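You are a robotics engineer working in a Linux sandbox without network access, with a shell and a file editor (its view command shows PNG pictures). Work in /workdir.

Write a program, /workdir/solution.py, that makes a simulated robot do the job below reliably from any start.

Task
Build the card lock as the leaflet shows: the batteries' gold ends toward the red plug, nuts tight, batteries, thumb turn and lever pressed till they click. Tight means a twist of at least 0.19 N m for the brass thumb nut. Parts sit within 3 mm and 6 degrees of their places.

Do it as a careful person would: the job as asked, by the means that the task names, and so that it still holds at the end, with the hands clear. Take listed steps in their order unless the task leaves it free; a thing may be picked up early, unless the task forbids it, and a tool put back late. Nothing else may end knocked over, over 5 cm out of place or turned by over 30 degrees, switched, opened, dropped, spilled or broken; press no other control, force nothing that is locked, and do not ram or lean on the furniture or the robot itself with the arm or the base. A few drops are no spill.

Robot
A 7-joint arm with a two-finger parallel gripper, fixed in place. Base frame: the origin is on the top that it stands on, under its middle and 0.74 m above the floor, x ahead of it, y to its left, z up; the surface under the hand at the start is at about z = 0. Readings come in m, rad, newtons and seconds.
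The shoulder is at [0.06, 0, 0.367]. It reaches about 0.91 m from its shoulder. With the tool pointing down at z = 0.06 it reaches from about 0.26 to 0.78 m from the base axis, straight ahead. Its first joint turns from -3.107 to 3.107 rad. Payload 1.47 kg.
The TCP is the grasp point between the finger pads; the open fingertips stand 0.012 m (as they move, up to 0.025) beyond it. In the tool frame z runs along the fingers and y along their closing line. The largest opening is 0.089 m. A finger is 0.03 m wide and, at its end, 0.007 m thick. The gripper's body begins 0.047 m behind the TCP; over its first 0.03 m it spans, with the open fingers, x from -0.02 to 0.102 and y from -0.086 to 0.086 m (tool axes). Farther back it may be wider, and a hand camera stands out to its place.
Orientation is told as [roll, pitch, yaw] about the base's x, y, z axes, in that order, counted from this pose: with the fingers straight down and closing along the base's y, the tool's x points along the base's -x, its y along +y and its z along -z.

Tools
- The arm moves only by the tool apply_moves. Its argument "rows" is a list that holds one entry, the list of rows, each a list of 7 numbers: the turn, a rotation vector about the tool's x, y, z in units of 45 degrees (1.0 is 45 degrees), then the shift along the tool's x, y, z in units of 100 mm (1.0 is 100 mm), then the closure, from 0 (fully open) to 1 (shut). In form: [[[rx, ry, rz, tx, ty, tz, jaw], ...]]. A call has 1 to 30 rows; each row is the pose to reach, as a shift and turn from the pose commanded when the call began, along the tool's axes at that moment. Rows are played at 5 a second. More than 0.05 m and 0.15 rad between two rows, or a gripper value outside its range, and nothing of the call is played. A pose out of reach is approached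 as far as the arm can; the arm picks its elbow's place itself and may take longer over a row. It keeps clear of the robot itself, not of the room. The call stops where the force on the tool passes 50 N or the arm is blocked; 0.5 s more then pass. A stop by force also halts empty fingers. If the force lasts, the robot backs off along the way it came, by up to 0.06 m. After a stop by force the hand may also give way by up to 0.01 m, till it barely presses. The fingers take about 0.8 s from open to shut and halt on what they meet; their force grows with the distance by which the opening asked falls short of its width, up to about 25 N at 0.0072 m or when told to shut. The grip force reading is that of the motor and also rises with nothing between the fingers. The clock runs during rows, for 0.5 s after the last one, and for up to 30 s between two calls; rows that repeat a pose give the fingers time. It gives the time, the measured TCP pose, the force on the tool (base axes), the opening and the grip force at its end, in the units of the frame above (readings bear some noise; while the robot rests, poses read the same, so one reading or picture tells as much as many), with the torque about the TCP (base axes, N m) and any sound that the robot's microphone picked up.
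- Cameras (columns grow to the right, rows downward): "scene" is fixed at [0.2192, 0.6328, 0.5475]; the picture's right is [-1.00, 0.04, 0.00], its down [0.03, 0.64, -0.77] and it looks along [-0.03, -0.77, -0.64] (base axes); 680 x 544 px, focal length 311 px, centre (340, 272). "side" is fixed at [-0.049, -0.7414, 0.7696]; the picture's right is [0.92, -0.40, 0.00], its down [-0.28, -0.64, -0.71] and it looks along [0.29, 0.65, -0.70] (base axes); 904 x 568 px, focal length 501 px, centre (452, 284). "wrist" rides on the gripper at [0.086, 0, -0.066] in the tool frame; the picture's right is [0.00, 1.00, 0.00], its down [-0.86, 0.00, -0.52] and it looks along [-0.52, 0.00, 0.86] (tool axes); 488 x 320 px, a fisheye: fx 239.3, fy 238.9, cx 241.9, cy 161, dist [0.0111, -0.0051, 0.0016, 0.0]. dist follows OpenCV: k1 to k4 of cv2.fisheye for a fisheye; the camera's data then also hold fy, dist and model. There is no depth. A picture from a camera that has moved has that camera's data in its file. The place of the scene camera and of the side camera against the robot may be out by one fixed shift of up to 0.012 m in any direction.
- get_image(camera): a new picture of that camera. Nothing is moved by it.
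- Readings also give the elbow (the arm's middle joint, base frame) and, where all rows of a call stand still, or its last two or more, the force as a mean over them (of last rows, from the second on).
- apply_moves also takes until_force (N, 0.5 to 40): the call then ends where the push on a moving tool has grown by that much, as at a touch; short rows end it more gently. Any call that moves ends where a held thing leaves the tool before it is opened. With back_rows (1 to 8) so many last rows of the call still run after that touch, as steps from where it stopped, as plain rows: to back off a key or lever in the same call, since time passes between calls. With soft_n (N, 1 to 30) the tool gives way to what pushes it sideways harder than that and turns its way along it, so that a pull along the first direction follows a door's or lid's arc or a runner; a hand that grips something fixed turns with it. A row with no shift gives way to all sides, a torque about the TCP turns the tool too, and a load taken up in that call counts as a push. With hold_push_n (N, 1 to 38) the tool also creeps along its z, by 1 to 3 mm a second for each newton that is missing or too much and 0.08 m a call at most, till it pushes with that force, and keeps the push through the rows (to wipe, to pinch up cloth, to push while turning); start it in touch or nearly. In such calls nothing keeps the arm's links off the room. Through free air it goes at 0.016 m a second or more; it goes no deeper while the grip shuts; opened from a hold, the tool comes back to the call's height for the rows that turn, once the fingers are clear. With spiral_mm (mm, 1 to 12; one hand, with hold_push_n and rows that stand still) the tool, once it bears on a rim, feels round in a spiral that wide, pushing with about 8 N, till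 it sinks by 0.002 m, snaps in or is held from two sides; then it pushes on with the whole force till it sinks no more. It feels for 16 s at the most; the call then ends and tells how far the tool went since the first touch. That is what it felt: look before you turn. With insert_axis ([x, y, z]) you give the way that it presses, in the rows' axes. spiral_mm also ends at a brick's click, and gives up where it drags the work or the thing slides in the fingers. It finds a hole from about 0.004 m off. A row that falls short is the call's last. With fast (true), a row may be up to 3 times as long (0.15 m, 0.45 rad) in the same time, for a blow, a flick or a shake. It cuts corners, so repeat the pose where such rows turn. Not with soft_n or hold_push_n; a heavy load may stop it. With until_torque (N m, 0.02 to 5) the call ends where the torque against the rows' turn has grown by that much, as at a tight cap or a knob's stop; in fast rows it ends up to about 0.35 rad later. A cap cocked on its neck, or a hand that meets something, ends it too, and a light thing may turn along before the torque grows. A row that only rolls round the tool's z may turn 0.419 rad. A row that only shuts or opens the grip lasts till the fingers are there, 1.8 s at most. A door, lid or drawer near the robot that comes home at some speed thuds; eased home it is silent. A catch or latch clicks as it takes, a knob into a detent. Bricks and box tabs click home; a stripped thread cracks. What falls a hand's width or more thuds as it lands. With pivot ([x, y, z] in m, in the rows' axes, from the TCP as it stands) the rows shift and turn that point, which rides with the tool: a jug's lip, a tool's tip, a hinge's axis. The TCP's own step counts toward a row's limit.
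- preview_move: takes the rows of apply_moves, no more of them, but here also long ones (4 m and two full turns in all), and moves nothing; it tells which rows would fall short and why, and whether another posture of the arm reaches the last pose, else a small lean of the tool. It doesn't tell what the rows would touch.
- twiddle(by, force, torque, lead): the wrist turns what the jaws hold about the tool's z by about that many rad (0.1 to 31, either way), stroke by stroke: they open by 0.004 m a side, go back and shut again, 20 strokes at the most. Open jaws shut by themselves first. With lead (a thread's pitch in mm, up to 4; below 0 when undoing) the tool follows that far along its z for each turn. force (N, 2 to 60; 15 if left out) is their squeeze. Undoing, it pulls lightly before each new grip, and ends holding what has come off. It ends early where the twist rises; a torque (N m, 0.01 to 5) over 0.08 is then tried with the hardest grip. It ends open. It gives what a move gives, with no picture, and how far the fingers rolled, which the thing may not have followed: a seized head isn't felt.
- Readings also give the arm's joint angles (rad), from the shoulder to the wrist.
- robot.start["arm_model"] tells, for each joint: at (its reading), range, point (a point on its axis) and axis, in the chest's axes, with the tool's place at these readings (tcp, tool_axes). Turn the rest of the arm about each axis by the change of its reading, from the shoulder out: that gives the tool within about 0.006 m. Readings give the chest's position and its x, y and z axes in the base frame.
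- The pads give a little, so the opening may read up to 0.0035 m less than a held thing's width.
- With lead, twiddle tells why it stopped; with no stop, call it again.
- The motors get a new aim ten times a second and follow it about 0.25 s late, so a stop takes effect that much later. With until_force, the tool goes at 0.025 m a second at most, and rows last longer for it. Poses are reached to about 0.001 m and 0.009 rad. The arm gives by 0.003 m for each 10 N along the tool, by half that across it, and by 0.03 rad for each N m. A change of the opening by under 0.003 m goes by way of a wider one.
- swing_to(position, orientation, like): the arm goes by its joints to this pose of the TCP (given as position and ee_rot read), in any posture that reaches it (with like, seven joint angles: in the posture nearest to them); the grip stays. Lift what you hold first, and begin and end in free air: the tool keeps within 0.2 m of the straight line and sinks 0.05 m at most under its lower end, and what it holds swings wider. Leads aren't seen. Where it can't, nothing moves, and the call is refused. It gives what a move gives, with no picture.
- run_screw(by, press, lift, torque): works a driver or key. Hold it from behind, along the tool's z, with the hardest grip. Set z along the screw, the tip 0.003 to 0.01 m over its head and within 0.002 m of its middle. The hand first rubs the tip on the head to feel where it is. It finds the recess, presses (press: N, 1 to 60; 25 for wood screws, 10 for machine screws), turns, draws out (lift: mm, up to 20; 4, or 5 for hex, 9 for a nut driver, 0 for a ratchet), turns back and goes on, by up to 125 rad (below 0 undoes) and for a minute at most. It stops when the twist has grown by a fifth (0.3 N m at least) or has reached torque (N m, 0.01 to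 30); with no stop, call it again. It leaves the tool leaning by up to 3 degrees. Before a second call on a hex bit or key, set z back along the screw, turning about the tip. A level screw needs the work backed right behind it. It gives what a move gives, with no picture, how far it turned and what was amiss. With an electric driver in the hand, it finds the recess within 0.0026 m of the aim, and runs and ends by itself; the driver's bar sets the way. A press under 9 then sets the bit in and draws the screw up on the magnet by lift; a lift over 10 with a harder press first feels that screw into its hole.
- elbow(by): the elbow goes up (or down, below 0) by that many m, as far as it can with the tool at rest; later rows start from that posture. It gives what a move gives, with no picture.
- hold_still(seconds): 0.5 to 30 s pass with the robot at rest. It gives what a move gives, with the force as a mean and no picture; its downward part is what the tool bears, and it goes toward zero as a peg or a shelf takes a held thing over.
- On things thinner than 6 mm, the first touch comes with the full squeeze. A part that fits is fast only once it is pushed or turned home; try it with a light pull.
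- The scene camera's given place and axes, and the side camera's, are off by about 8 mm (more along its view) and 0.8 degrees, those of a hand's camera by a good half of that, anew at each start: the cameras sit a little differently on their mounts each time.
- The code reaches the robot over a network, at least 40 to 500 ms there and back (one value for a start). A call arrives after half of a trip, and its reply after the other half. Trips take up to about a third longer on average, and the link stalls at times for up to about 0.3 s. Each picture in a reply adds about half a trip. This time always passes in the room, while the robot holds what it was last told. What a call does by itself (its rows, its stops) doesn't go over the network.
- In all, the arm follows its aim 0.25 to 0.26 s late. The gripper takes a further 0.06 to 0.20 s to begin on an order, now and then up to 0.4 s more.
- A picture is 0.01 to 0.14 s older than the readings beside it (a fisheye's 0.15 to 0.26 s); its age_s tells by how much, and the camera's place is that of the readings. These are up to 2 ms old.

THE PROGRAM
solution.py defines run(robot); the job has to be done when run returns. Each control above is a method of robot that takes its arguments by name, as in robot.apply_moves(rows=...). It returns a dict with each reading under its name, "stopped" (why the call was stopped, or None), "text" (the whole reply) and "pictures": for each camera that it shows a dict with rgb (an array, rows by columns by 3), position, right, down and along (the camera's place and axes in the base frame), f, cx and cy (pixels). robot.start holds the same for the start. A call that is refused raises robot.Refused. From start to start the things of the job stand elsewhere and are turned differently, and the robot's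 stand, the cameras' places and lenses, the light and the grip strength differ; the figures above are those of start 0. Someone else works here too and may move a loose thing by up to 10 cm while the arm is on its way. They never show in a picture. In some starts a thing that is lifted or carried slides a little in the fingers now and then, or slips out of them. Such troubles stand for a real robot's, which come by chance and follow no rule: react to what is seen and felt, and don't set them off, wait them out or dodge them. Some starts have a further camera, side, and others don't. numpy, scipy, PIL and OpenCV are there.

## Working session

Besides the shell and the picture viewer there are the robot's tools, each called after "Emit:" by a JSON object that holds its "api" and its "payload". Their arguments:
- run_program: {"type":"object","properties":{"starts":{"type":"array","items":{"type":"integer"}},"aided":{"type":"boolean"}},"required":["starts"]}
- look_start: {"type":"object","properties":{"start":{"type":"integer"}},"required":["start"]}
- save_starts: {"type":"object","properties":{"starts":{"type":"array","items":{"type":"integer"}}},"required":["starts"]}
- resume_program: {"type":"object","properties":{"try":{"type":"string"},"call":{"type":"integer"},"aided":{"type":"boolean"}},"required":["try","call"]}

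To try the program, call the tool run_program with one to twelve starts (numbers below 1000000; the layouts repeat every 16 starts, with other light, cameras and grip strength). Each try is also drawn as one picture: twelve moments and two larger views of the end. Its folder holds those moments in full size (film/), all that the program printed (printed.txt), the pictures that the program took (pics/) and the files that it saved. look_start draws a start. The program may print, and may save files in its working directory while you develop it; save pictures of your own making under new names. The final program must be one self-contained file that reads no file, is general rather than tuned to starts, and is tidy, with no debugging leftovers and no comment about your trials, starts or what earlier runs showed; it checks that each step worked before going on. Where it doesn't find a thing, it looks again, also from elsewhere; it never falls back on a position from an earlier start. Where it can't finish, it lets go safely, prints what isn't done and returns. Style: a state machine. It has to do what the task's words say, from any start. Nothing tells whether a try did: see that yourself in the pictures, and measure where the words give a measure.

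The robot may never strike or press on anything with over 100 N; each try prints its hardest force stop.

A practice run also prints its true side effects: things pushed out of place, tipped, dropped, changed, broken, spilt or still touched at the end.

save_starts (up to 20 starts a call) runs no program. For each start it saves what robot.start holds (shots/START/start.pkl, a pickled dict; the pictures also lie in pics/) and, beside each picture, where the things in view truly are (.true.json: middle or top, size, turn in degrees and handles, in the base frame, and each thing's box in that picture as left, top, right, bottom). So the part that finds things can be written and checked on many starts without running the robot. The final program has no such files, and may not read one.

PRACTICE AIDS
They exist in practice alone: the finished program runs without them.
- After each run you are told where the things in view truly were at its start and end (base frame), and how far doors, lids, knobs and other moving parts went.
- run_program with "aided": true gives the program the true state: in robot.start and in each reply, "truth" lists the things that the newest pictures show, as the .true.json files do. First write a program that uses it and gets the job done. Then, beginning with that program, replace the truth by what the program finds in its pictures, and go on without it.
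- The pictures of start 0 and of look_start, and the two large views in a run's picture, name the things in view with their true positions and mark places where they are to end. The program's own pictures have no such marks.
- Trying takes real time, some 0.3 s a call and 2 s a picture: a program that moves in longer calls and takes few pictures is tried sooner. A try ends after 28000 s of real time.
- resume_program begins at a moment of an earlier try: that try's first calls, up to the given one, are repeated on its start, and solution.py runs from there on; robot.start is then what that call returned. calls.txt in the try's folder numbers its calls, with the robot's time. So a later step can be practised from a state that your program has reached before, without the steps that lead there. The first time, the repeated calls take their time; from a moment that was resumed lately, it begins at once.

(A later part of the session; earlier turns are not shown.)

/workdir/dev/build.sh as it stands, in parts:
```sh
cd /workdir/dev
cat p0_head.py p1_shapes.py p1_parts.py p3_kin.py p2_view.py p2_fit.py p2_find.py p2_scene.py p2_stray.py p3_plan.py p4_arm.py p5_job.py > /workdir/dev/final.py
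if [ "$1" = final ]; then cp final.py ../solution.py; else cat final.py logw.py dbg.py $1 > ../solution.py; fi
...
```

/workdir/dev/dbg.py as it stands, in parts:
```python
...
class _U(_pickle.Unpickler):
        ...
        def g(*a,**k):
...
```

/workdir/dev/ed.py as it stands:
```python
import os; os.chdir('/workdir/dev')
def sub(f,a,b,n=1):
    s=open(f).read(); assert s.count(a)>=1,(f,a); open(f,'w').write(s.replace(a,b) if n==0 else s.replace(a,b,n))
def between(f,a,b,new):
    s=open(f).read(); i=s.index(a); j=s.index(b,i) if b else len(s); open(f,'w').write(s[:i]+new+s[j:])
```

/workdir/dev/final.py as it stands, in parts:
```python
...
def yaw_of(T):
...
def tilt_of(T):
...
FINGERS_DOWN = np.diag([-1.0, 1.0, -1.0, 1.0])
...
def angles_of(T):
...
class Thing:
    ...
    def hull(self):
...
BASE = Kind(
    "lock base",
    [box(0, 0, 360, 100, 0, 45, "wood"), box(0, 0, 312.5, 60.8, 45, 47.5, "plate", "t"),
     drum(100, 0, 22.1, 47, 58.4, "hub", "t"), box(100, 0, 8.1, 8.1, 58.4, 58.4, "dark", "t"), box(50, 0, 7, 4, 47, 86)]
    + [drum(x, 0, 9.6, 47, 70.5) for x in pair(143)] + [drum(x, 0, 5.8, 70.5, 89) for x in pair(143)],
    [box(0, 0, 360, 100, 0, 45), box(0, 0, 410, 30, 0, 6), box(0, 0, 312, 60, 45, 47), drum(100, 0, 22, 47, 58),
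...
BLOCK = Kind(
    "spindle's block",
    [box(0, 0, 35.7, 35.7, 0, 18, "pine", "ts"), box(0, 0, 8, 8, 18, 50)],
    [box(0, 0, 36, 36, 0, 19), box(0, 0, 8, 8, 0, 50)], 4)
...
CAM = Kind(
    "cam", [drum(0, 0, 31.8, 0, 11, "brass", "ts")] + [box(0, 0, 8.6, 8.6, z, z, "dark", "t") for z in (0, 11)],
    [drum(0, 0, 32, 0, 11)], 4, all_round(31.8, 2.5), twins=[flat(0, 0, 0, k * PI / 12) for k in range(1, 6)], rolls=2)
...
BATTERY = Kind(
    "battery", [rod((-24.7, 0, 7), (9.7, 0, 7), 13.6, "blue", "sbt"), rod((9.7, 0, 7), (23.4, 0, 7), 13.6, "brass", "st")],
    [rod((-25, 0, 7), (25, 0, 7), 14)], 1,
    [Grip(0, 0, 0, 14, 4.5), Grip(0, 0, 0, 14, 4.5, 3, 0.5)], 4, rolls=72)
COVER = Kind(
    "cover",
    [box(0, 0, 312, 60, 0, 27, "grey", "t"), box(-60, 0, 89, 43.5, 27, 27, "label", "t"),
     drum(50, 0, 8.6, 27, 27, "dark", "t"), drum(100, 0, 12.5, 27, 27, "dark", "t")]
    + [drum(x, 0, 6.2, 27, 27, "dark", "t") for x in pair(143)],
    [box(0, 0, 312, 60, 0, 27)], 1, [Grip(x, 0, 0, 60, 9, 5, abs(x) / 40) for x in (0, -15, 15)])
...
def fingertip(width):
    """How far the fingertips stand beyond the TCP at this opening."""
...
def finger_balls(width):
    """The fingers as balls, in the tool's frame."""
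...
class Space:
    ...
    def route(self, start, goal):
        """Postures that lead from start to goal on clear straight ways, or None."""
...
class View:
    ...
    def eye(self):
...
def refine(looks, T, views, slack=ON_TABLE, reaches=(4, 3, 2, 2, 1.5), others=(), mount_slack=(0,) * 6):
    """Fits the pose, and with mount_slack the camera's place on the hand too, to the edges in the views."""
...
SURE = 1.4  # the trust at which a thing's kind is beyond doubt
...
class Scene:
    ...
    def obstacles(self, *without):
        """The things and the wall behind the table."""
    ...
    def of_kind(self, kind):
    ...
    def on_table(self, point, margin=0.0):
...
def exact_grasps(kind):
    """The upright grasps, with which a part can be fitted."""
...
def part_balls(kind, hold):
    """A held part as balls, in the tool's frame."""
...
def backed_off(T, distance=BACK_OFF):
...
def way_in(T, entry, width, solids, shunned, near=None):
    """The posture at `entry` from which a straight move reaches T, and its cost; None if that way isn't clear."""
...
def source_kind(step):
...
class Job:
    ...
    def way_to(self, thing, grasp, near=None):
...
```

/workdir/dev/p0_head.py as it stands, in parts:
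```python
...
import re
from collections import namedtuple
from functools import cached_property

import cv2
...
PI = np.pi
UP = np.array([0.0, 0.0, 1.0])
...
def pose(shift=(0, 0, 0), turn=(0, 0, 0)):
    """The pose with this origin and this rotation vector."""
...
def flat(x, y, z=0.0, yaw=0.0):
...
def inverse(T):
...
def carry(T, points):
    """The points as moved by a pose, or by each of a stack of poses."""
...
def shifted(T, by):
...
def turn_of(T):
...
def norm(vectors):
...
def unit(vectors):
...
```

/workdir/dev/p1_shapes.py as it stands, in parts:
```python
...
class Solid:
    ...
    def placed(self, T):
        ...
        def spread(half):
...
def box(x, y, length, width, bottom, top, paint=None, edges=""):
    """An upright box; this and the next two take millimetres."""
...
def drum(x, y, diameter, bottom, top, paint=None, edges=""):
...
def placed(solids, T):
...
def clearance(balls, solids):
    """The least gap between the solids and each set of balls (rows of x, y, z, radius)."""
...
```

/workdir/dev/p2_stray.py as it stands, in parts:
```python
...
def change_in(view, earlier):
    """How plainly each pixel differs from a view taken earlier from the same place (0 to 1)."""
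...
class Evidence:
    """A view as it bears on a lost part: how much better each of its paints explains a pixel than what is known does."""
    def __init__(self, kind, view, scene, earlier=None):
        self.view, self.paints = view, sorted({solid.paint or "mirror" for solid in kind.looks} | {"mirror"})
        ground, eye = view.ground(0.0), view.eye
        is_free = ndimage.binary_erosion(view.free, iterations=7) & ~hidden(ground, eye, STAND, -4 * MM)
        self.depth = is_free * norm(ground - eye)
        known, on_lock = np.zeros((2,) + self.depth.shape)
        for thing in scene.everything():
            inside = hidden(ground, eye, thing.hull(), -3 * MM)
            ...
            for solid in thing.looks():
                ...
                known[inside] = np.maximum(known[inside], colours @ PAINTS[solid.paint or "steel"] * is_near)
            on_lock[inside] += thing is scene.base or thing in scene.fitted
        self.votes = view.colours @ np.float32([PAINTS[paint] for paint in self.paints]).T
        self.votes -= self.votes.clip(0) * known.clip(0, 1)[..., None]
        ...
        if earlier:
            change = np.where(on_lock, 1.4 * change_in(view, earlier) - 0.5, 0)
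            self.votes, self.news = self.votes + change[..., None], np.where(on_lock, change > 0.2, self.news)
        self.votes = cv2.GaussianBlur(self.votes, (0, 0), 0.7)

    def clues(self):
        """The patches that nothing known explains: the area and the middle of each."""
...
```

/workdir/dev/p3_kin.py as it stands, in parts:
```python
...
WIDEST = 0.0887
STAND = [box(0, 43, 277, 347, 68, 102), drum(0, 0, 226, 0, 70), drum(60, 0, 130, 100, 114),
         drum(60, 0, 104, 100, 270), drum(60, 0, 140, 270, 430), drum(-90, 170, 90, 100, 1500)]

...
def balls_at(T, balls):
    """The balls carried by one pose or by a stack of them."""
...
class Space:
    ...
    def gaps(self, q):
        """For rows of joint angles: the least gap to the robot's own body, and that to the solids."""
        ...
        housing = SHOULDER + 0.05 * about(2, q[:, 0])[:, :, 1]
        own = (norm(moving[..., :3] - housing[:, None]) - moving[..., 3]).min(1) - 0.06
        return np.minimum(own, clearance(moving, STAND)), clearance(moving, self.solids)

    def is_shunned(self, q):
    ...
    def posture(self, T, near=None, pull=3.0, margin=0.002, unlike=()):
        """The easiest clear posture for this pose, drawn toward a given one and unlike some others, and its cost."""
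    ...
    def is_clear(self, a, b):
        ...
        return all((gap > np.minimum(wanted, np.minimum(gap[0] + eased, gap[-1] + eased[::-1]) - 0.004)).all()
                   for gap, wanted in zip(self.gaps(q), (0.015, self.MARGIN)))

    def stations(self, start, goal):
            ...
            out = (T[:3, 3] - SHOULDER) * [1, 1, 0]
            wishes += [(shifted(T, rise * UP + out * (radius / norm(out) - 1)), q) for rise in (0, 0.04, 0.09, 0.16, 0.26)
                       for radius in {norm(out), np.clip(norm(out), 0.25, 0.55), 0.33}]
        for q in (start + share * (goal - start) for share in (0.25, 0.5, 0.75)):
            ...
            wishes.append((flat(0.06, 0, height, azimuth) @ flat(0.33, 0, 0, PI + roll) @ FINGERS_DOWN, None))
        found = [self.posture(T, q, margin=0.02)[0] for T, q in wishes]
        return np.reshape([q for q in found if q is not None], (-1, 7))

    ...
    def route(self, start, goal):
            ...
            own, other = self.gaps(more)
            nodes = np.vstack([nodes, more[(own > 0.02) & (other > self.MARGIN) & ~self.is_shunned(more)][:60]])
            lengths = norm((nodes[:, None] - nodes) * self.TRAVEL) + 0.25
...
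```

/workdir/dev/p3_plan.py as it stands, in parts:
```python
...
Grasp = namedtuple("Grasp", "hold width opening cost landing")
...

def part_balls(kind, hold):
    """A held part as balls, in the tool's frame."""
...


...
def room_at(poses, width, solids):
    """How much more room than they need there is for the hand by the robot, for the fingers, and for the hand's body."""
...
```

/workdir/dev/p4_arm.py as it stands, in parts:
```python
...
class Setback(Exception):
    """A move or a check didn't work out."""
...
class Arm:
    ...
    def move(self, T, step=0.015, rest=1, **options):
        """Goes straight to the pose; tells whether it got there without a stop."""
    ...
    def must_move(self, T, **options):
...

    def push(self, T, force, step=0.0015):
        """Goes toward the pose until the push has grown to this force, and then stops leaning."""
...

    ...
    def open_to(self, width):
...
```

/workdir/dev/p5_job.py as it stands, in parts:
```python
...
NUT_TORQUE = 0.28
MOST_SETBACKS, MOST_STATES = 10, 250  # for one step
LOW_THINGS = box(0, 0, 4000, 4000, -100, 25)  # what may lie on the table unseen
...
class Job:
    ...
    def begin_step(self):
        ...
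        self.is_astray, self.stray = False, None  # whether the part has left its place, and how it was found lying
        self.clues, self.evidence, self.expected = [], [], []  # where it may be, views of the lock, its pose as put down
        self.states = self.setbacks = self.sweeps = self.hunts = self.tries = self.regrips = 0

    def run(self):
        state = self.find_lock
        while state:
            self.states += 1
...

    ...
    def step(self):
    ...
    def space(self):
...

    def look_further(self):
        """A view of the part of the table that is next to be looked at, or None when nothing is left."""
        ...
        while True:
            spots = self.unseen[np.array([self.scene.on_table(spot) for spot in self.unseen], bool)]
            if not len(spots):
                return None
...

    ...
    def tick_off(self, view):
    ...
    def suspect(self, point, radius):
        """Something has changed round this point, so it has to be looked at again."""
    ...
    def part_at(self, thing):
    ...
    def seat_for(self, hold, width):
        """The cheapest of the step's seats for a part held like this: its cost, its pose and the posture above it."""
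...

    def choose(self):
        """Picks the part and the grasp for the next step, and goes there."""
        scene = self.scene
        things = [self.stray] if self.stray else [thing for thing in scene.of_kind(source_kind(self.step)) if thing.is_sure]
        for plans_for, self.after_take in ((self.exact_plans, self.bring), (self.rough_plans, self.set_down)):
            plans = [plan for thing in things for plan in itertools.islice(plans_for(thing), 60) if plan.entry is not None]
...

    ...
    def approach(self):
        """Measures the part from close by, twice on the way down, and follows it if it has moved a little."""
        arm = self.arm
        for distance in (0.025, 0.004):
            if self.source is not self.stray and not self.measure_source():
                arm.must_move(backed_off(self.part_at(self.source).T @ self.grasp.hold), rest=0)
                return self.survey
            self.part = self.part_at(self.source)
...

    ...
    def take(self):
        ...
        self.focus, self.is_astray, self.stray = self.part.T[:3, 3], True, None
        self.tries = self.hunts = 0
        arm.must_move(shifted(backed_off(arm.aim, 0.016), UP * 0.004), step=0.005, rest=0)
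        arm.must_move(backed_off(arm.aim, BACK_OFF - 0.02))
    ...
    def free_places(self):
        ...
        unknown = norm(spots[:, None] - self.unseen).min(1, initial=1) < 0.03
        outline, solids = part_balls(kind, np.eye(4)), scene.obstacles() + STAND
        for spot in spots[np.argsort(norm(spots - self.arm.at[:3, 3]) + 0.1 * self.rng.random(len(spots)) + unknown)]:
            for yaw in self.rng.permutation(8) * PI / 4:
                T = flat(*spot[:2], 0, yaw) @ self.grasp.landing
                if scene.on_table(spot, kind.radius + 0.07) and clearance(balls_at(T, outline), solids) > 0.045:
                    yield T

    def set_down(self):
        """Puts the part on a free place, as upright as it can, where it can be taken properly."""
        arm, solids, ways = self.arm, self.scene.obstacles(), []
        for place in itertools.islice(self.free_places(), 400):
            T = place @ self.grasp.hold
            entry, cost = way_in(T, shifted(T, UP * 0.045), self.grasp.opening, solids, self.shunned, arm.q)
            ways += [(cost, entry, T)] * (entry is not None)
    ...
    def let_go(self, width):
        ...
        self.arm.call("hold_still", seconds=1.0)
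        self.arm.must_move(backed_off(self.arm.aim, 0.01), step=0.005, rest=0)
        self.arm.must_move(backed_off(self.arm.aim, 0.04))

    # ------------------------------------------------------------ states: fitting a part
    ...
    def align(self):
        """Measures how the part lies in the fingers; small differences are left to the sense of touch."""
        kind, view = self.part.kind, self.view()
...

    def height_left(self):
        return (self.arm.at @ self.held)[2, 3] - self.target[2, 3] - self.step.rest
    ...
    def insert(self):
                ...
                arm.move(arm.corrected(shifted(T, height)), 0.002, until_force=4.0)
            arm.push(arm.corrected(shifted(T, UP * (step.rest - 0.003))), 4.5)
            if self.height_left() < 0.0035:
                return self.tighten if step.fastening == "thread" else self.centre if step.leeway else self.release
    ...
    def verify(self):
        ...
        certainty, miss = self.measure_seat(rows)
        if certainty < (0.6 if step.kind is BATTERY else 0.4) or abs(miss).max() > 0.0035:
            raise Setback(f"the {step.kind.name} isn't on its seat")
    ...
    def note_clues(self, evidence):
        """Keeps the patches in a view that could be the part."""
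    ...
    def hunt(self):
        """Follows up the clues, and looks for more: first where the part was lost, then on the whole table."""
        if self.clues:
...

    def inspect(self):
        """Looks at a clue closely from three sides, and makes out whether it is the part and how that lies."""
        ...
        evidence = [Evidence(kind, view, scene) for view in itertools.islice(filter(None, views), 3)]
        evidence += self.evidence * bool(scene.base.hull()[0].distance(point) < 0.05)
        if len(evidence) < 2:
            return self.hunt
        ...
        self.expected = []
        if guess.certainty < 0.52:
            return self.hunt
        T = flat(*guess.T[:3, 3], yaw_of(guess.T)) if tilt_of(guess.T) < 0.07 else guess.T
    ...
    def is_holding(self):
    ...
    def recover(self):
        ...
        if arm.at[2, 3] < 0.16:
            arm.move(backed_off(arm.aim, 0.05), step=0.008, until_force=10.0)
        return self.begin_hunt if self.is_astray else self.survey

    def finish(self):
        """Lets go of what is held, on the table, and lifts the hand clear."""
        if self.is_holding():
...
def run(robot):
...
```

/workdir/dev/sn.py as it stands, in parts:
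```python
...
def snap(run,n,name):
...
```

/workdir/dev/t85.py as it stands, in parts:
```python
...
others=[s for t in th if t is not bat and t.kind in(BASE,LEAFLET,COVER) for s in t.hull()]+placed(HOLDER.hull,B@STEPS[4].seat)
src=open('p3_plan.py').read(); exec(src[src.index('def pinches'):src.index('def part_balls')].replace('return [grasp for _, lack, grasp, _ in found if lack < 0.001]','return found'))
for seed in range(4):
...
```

```bash
cd /workdir/dev; mkdir -p ../old/dev_ctx9; cp p*.py ../old/dev_ctx9/; cat > e1.py <<'E'
exec(open('/workdir/dev/ed.py').read())
sub('p0_head.py',"from collections import namedtuple\n","from collections import namedtuple\nfrom contextlib import suppress\n")
sub('p3_kin.py','''STAND = [box(0, 43, 277, 347, 68, 102), drum(0, 0, 226, 0, 70), drum(60, 0, 130, 100, 114),
         drum(60, 0, 104, 100, 270), drum(60, 0, 140, 270, 430), drum(-90, 170, 90, 100, 1500)]''',
'''# The robot's plate, its foot, its column with the margin that the robot keeps from it, and the post behind.
STAND = [box(0, 43, 277, 347, 68, 102), drum(0, 0, 226, 0, 70), drum(60, 0, 142, 100, 430), drum(-90, 170, 90, 100, 1500)]''')
sub('p3_kin.py',"- moving[..., 3]).min(1) - 0.06\n","- moving[..., 3]).min(1) - 0.078\n")
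sub('p3_kin.py',"""            wishes += [(shifted(T, rise * UP + out * (radius / norm(out) - 1)), q) for rise in (0, 0.04, 0.09, 0.16, 0.26)
                       for radius in {norm(out), np.clip(norm(out), 0.25, 0.55), 0.33}]""",
"""            spans = {0, *np.clip(0.33 - norm(out), -np.array((0.02, 0.05, 0.1, 1)), (0.02, 0.05, 0.1, 1))}
            wishes += [(shifted(T, rise * UP + span * unit(out)), q) for rise in (0, 0.03, 0.08, 0.16, 0.26) for span in spans]""")
sub('p3_kin.py',"found = [self.posture(T, q, margin=0.02)[0] for T, q in wishes]","found = [self.posture(T, q, margin=0.012)[0] for T, q in wishes]")
sub('p3_kin.py',"more[(own > 0.02) & (other > self.MARGIN) & ~self.is_shunned(more)][:60]])","more[(own > 0.012) & (other > self.MARGIN) & ~self.is_shunned(more)][:80]])")
sub('p3_kin.py',"zip(self.gaps(q), (0.015, self.MARGIN))","zip(self.gaps(q), (0.01, self.MARGIN))")
sub('p4_arm.py','''    def push(self''','''    def retreat(self, distance):
        """Backs off along the fingers or, where that can't be done, upward."""
        for way in (-self.aim[:3, 2], UP):
            with suppress(OutOfReach):
                if self.move(shifted(self.aim, way * distance), 0.008, until_force=10.0):
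                    return

    def push(self''')
J='p5_job.py'
sub(J,"MOST_SETBACKS, MOST_STATES = 10, 250","MOST_SETBACKS, MOST_STATES = 16, 400")
sub(J,"""        self.clues, self.evidence, self.expected = [], [], []  # where it may be, views of the lock, its pose as put down
""","""        self.clues, self.followed = [], []  # where it may be, and where it has been looked for closely
        self.evidence, self.expected = [], []  # views of the lock since it was lost, and its pose if it was put down
""")
sub(J,'''    def look_further(self):''','''    def open_spots(self):
        return self.unseen[np.array([self.scene.on_table(spot) for spot in self.unseen], bool)]

    def look_further(self):''')
sub(J,"spots = self.unseen[np.array([self.scene.on_table(spot) for spot in self.unseen], bool)]\n            if","spots = self.open_spots()\n            if")
sub(J,'''    def choose(self):
        """Picks the part and the grasp for the next step, and goes there."""
        scene = self.scene
        things = [self.stray] if self.stray else [thing for thing in scene.of_kind(source_kind(self.step)) if thing.is_sure]
''','''    def sources(self):
        return [self.stray] if self.stray else [thing for thing in self.scene.of_kind(source_kind(self.step)) if thing.is_sure]

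    def choose(self):
        """Picks the part and the grasp for the next step, and goes there."""
        scene, things = self.scene, self.sources()
''')
sub(J,"""        arm = self.arm
        for distance in (0.025, 0.004):""","""        arm, entry = self.arm, self.arm.aim
        for distance in (0.025, 0.004):""")
sub(J,"arm.must_move(backed_off(self.part_at(self.source).T @ self.grasp.hold), rest=0)\n                return self.survey","arm.must_move(entry, rest=0)\n                return self.survey")
sub(J,"        self.tries = self.hunts = 0\n","        self.tries, self.hunts, self.followed = 0, 0, []\n")
between(J,"        outline, solids = part_balls","    def set_down",'''        outline, solids = part_balls(kind, np.eye(4)), scene.obstacles() + STAND
        margin = max(0.045 - 0.006 * self.setbacks, 0.015)
        for spot in spots[np.argsort(norm(spots - self.arm.at[:3, 3]) + 0.1 * self.rng.random(len(spots)) + unknown)]:
            for yaw in self.rng.permutation(8) * PI / 4:
                T = flat(*spot[:2], 0, yaw) @ self.grasp.landing
                if (clearance(balls_at(T, outline), solids) > margin
                        and all(scene.on_table(corner, 1.6 * margin) for corner in carry(T, kind.corners[:8]))):
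                    yield T

''')
sub(J,"entry, cost = way_in(T, shifted(T, UP * 0.045), self.grasp.opening, solids, self.shunned, arm.q)","entry, cost = way_in(T, shifted(backed_off(T, 0.045), UP * 0.02), self.grasp.opening, solids, self.shunned, arm.q)")
sub(J,"""        self.arm.must_move(backed_off(self.arm.aim, 0.01), step=0.005, rest=0)
        self.arm.must_move(backed_off(self.arm.aim, 0.04))
""","""        self.arm.retreat(0.05)
""")
between(J,'        """Measures how the part lies in the fingers','    def height_left','''        """Measures how far the part has slid down in the fingers; small differences are left to the sense of touch."""
        kind, view = self.part.kind, self.view()
        if self.arm.width < self.grasp.width - 0.005:
            raise Setback(f"the {kind.name} is no longer in the fingers")
        slack = (0.002 if kind is COVER else 0.0005, 0.0003, 0.002, 0, 0.04 * (kind is COVER), 0.1 * (kind is CAM))
        fits = {slide: refine(placed(kind.looks, self.held), view.tool @ flat(0, 0, slide), [view], slack, (4, 3, 2, 1.5))
                for slide in (0, 0.003, 0.006, 0.009)}
        fit = fits[max(fits, key=lambda slide: fits[slide].match - 10 * slide)]
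        change = np.r_[(inverse(view.tool) @ fit.T)[:3, 3], turn_of(inverse(view.tool) @ fit.T)]
        change *= abs(change) > np.maximum(3 * fit.spread, (0.0012, 1, 0.0015, 1, 0.05, 0.01))
        if fit.match > 0.45 and fit.spread[2] < 0.001:
            self.held = pose((*change[:2], max(change[2], 0)), change[3:]) @ self.held
        return self.lower

''')
sub(J,"""UP * (step.rest - 0.003))), 4.5)
            if self.height_left() < 0.0035:""","""UP * (step.rest - 0.007))), 4.5)
            if self.height_left() < 0.004:""")
sub(J,"or abs(miss).max() > 0.0035:","or (abs(miss) > (0.0035, 0.0035, 0.0022)).any():")
between(J,'        """Follows up the clues, and looks for more','    def inspect','''        """Follows up the clues and looks for more, outward from where the part was lost: first near, then everywhere."""
        self.clues = sorted((clue for clue in self.clues if sum(norm((clue - spot)[:2]) < 0.025 for spot in self.followed) < 3),
                            key=lambda clue: norm((clue - self.focus)[:2]))
        if self.clues and norm((self.clues[0] - self.focus)[:2]) < norm(self.open_spots() - self.focus).min(initial=2) + 0.1:
            return self.inspect
        view = self.look_further()
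        if view:
            self.tick_off(view)
            self.note_clues(Evidence(self.step.kind, view, self.scene))
        if view or self.clues:
            return self.hunt
        self.hunts, self.followed = self.hunts + 1, []
        if self.hunts > 1:
            self.scene.things = [thing for thing in self.scene.things if thing.trust >= SURE and thing.kind is not self.step.kind]
        self.suspect(self.focus, 2.0)
        return self.finish if self.hunts > 2 else self.choose if self.sources() else self.begin_hunt

''')
sub(J,"""        evidence += self.evidence * bool(scene.base.hull()[0].distance(point) < 0.05)
""","""        evidence += self.evidence * any(thing.hull()[0].distance(point) < 0.05 for thing in [scene.base] + scene.of_kind(COVER))
        self.followed.append(point)
""")
sub(J,"""        if guess.certainty < 0.52:
""","""        self.followed += [point] * int(guess.certainty < 0.5) * 2
        if guess.certainty - 0.3 * max(guess.doubt, 0) < 0.55:
""")
sub(J,"            arm.move(backed_off(arm.aim, 0.05), step=0.008, until_force=10.0)\n","            arm.retreat(0.05)\n")
between(J,'        """Lets go of what is held, on the table','\n\ndef run(','''        """Lets go of what is held, on a free place or else on what lies below, and lifts the hand clear."""
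        arm = self.arm
        for put_down in (self.set_down, lambda: arm.push(shifted(arm.aim, -UP * arm.aim[2, 3]), 3.0, 0.003)):
            with suppress(Setback, arm.robot.Refused):
                if self.is_holding():
                    put_down()
        arm.open_to(arm.width + 0.006)
        arm.retreat(0.04)
''')
S='p2_stray.py'
sub(S,"known, on_lock = np.zeros((2,) + self.depth.shape)","known, is_covered = np.zeros(self.depth.shape), np.zeros(self.depth.shape, bool)")
sub(S,"            on_lock[inside] += thing is scene.base or thing in scene.fitted\n","            is_covered |= inside & (thing.kind in (BASE, COVER) or thing in scene.fitted)\n")
sub(S,"""            change = np.where(on_lock, 1.4 * change_in(view, earlier) - 0.5, 0)
            self.votes, self.news = self.votes + change[..., None], np.where(on_lock, change > 0.2, self.news)
""","""            change = change_in(view, earlier)
            self.news = np.where(is_covered, change > 0.5, self.news & (ndimage.maximum_filter(change, 5) > 0.3))
            self.votes = self.votes + ((1.4 * change - 0.5) * is_covered)[..., None]
""")
E
python3 e1.py; bash build.sh final && python3 lint.py | head; cat t75.py; grep -n "corners\|^CUBE" p1_shapes.py
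```

```text
unused local spread in outline
unused local z in outline
unused local bulge in finger_balls
unused local spans in stations
unused local count in map_table
unused local turns in find_leaflet
unused local height in best
unused local end in genexpr
unused local size in part_balls
unused local scene in survey
exec(open('/workdir/dev/sn.py').read())
exec(open('/workdir/dev/tw.py').read().split('\n',3)[3])
C=[pickle.load(open("/workdir/runs/026_start64/calls.pkl","rb"))]
class R: start=C[0][2]
for i in map(int,sys.argv[1:]):
    B,th=layout(i); job=Job(R); sc=job.scene
    sc.base=[t for t in th if t.kind is BASE][0]; sc.leaflet=[t for t in th if t.kind is LEAFLET][0]
    sc.things=[t for t in th if t.kind not in(BASE,LEAFLET,SPINDLE)]; out=[]
    sc.table=carry(sc.facing,[(-1,-1,0),(1,-1,0),(1,.6,0),(-1,.6,0)])[:,:2].astype(np.float32)
    for t in sc.things: t.trust,t.grade=1.6,3
    for step in STEPS:
        job.todo=[step]; t0=time.time(); things=sc.of_kind(source_kind(step)); how='-'
        if not things: out.append(step.kind.name[:5]+' none'); continue
        for f,tag in ((job.exact_plans,''),(job.rough_plans,'ROUGH')):
            plans=[p for t in things for p in itertools.islice(f(t),60) if p.entry is not None]
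            if plans: p=min(plans,key=lambda p:p.cost); how=tag; break
        if how: out.append(f'{step.kind.name} {how} {(things[0].T[:2,3]*1e3).round()} '+(f'c{p.cost:.1f} w{p.grasp.width*1e3:.0f} lean{np.degrees(tilt_of(job.part_at(p.thing).T@p.grasp.hold@FINGERS_DOWN)):.0f}' if plans else '')+f' {time.time()-t0:.0f}s')
        if plans and p.thing.kind is not BLOCK: sc.things.remove(p.thing)
        sc.fitted.append(Thing(step.kind,B@step.seat))
    print(i,out,flush=True)
5:CUBE = np.array(list(itertools.product((-1, 0, 1), repeat=3)))
62:                corners = zip(hx * np.cos(angles), hx * np.sin(angles))
64:                corners = [(i * hx, j * hy) for i in (-1, 1) for j in (-1, 1) if (i * ex > hx) != (j * ey > hy)]
65:            rows += [(x, y, z, 0, 0, 1) for x, y in corners for z in spread(hz)]
```

```bash
cd /workdir/dev; cat > e2.py <<'E'
exec(open('/workdir/dev/ed.py').read())
sub('p5_job.py',"""                if (clearance(balls_at(T, outline), solids) > margin
                        and all(scene.on_table(corner, 1.6 * margin) for corner in carry(T, kind.corners[:8]))):
""","""                balls = balls_at(T, outline)
                if clearance(balls, solids) > margin and all(scene.on_table(ball, 2 * margin) for ball in balls):
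""")
sub('t75.py',"        if plans and p.thing.kind is not BLOCK:","""        if plans:
            home=np.array([0,0,0,2.3,0,0.85,0.]); job.arm.width=p.grasp.opening; job.held=None; t1=time.time(); w=job.space().route(home,p.entry)
            if w is None or time.time()-t1>3: out.append(f'{step.kind.name} route {w and len(w)} {time.time()-t1:.0f}s')
            if not how:
                job.arm.width=p.grasp.width; job.held=inverse(p.grasp.hold); job.part=job.part_at(p.thing); job.arm.q=p.entry; ab=job.seat_for(p.grasp.hold,p.grasp.width)[2]; sc.things.remove(p.thing); t1=time.time(); w=job.space().route(p.entry,ab); sc.things.append(p.thing); job.held=None
                if w is None or time.time()-t1>3: out.append(f'{step.kind.name} carry {w and len(w)} {time.time()-t1:.0f}s')
            elif all(job.seat_for(g.hold,g.width)[1] is None for g in exact_grasps(step.kind)): out.append(f'{step.kind.name} NO SEAT')
        if plans and p.thing.kind is not BLOCK:""")
E
python3 e2.py; export OMP_NUM_THREADS=1; (timeout 570 python3 t75.py 0 1 2 3 4 5 6 7 > /tmp/a.txt 2>&1 &) ; timeout 560 python3 t75.py 8 9 10 11 12 13 14 15; sleep 5; cat /tmp/a.txt
```

```text
8 ['battery ROUGH [355. -98.] c0.7 w50 lean0 28s', 'battery ROUGH [130. 258.] c0.7 w50 lean2 12s', 'lever ROUGH [ 457. -637.] c0.8 w16 lean5 8s']
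9 ['battery holder ROUGH [179. 166.] c1.8 w14 lean2 8s', 'nut ROUGH [476. 101.] c1.2 w25 lean3 24s']
10 ['battery holder ROUGH [163. 142.] c2.4 w14 lean2 9s']
11 ['battery ROUGH [574. 340.] c2.6 w50 lean15 14s', 'battery route 3 7s', 'nut ROUGH [175. -27.] c2.2 w25 lean16 27s', 'nut route 4 6s', 'lever ROUGH [ 452. -208.] c1.0 w16 lean6 7s']
12 []
13 ['battery ROUGH [785. 144.] c1.0 w50 lean9 14s']
14 ['motor unit ROUGH [170. -82.] c2.3 w26 lean19 11s', 'cam ROUGH [ 529. -101.] c1.1 w32 lean0 20s']
15 ['battery holder ROUGH [192. 144.] c1.7 w24 lean0 8s']
0 ['battery ROUGH [187. 188.] c1.7 w50 lean6 14s', 'nut ROUGH [ 152. -114.] c2.4 w25 lean19 30s']
1 ['cam ROUGH [ 440. -645.] c1.1 w32 lean10 30s']
2 ['reader board ROUGH [ 69. 245.] c2.5 w24 lean1 7s', 'battery holder ROUGH [179.  79.] c1.9 w14 lean2 8s', 'battery - [151. -58.]  20s']
3 ['battery holder ROUGH [201.  65.] c2.1 w24 lean1 8s', 'battery ROUGH [166. 203.] c1.5 w50 lean3 11s']
4 ['battery holder ROUGH [190.  60.] c2.4 w14 lean10 8s', 'battery ROUGH [509. 105.] c1.3 w50 lean6 9s']
5 ['battery ROUGH [151. 237.] c1.3 w50 lean2 25s', 'battery ROUGH [ 162. -129.] c2.1 w50 lean8 15s']
6 ['battery holder ROUGH [183.  53.] c2.9 w14 lean14 8s']
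```

```bash
cd /workdir/dev; cat /tmp/a.txt | tail -1; cat > e3.py <<'E'
exec(open('/workdir/dev/ed.py').read())
sub('p3_plan.py','def part_balls(kind, hold):','''def shoves(part, solids, rng):
    """Places for the shut fingertips from which they can shove a part to where there is more room for the hand."""
    balls, middle, found = part_balls(part.kind, inverse(part.T)), carry(part.T, part.kind.middle), []
    hand = np.array([(0, 0, 0.03, 0.02), (0, 0, 0.085, 0.045), (0, 0, 0.15, 0.08)]) + (*middle, 0)
    floor, fingers, paths = carry(part.T, part.kind.corners)[:, 2].min(), finger_balls(0), []
    for heading in np.arange(36) * PI / 18:
        steps = np.arange(13)[:, None, None] * (0.01 * np.cos(heading), 0.01 * np.sin(heading), 0, 0)
        room = clearance(balls + steps, solids + STAND)
        gains = clearance(hand + steps, solids + STAND).clip(max=0.03) * 100 - 10 * norm(steps[:, 0])
        gains[np.minimum.accumulate(room) < min(room[0] - 0.002, 0.003)] = -np.inf
        paths.append((gains.max() - gains[0], heading, steps[gains.argmax(), 0, :3]))
    for gain, heading, path in [row for row in paths if row[0] > 0.3] * 150:
        T = flat(*middle, heading + rng.integers(2) * PI + rng.normal(0, 0.25)) @ pose(turn=(*rng.normal(0, 0.4, 2), 0))
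        T = T @ FINGERS_DOWN @ flat(0, 0, -fingertip(0))
        T = shifted(T, UP * (floor + 0.0065 - carry(T, fingers[:, :3])[:, 2].min()))
        way = np.array([backed_off(T, back) for back in (0, 0.012, 0.024)])
        setbacks = -np.arange(0, part.kind.radius + 0.04, 0.004)[:, None] * unit(path)
        is_clear = clearance(balls_at(way, fingers).reshape(-1, 4) + np.pad(setbacks, ((0, 0), (0, 1)))[:, None], part.hull()) > 0.002
        start = setbacks[len(is_clear) - is_clear[::-1].argmin()] if is_clear[-1] and not is_clear.all() else None
        if start is not None and tilt_of(T @ FINGERS_DOWN) < 1.0:
            room = min(room_at(np.array([shifted(T, start + share * path) for share in np.linspace(0, 1, 7)]), 0, solids))
            askew = 1 - abs(unit(T[:2, 1]) @ unit(path[:2]))
            cost = 0.5 * tilt_of(T @ FINGERS_DOWN) + 5 * askew - gain - 200 * min(room, 0.004)
            found += [Grasp(inverse(part.T) @ shifted(T, start), 0, 0, cost, pose(path))] * int(room > 0)
    return sorted(found, key=lambda grasp: grasp.cost)


def part_balls(kind, hold):''')
E
python3 e3.py; cat > t107.py <<'E'
exec(open('/workdir/dev/t71.py').read())
job=snap('033_start114',448,'choose'); th=job.scene.of_kind(BATTERY)[0]; part=job.part_at(th); print(np.degrees(yaw_of(part.T)),part.T[:3,3],job.scene.base.T[:2,3],np.degrees(yaw_of(job.scene.base.T)))
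t=time.time(); G=shoves(part,job.scene.obstacles(th),job.rng); print(len(G),time.time()-t)
for g in G[:12]:
    T=part.T@g.hold; e,c=job.way_to(th,g); print(round(g.cost,2),g.landing[:2,3]*1e3,T[:3,3]*1e3,np.degrees(angles_of(T)).round(),e,c)
E
timeout 400 python3 t107.py; grep -n "def clearance" -A12 p1_shapes.py
```

```text
7 ['battery ROUGH [172.  -6.] c3.6 w14 lean39 11s', 'nut ROUGH [ 329. -665.] c0.7 w25 lean1 22s']
-124.70118875440834 [ 0.15 -0.06  0.  ] [ 0.23 -0.2 ] -90.01442221858586
0 4.518019914627075
122:def clearance(balls, solids):
123-    """The least gap between the solids and each set of balls (rows of x, y, z, radius)."""
124-    gap = np.full(balls.shape[:-2], 1.0)
125-    low, high = balls.reshape(-1, 4).min(0), balls.reshape(-1, 4).max(0)
126-    for solid in solids:
127-        outside = np.maximum(low[:3] - solid.T[:3, 3], solid.T[:3, 3] - high[:3]).clip(0)
128-        if norm(outside) < norm(solid.half) + high[3] + 0.05:
129-            gap = np.minimum(gap, (solid.distance(balls[..., :3]) - balls[..., 3]).min(-1))
130-    return gap
131-
132-
133-def hidden(points, eye, solids, shrink=0.3 * MM, depth=1.0):
134-    """Whether a solid lies on the way from the eye to each point, or on `depth` times that way."""
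```

```bash
cd /workdir; wc -l dev/p*.py
```

```text
    97 dev/p0_head.py
   171 dev/p1_parts.py
   142 dev/p1_shapes.py
   126 dev/p2_find.py
    66 dev/p2_fit.py
   191 dev/p2_scene.py
   130 dev/p2_stray.py
    89 dev/p2_view.py
   205 dev/p3_kin.py
   210 dev/p3_plan.py
   104 dev/p4_arm.py
   624 dev/p5_job.py
  2155 total
```

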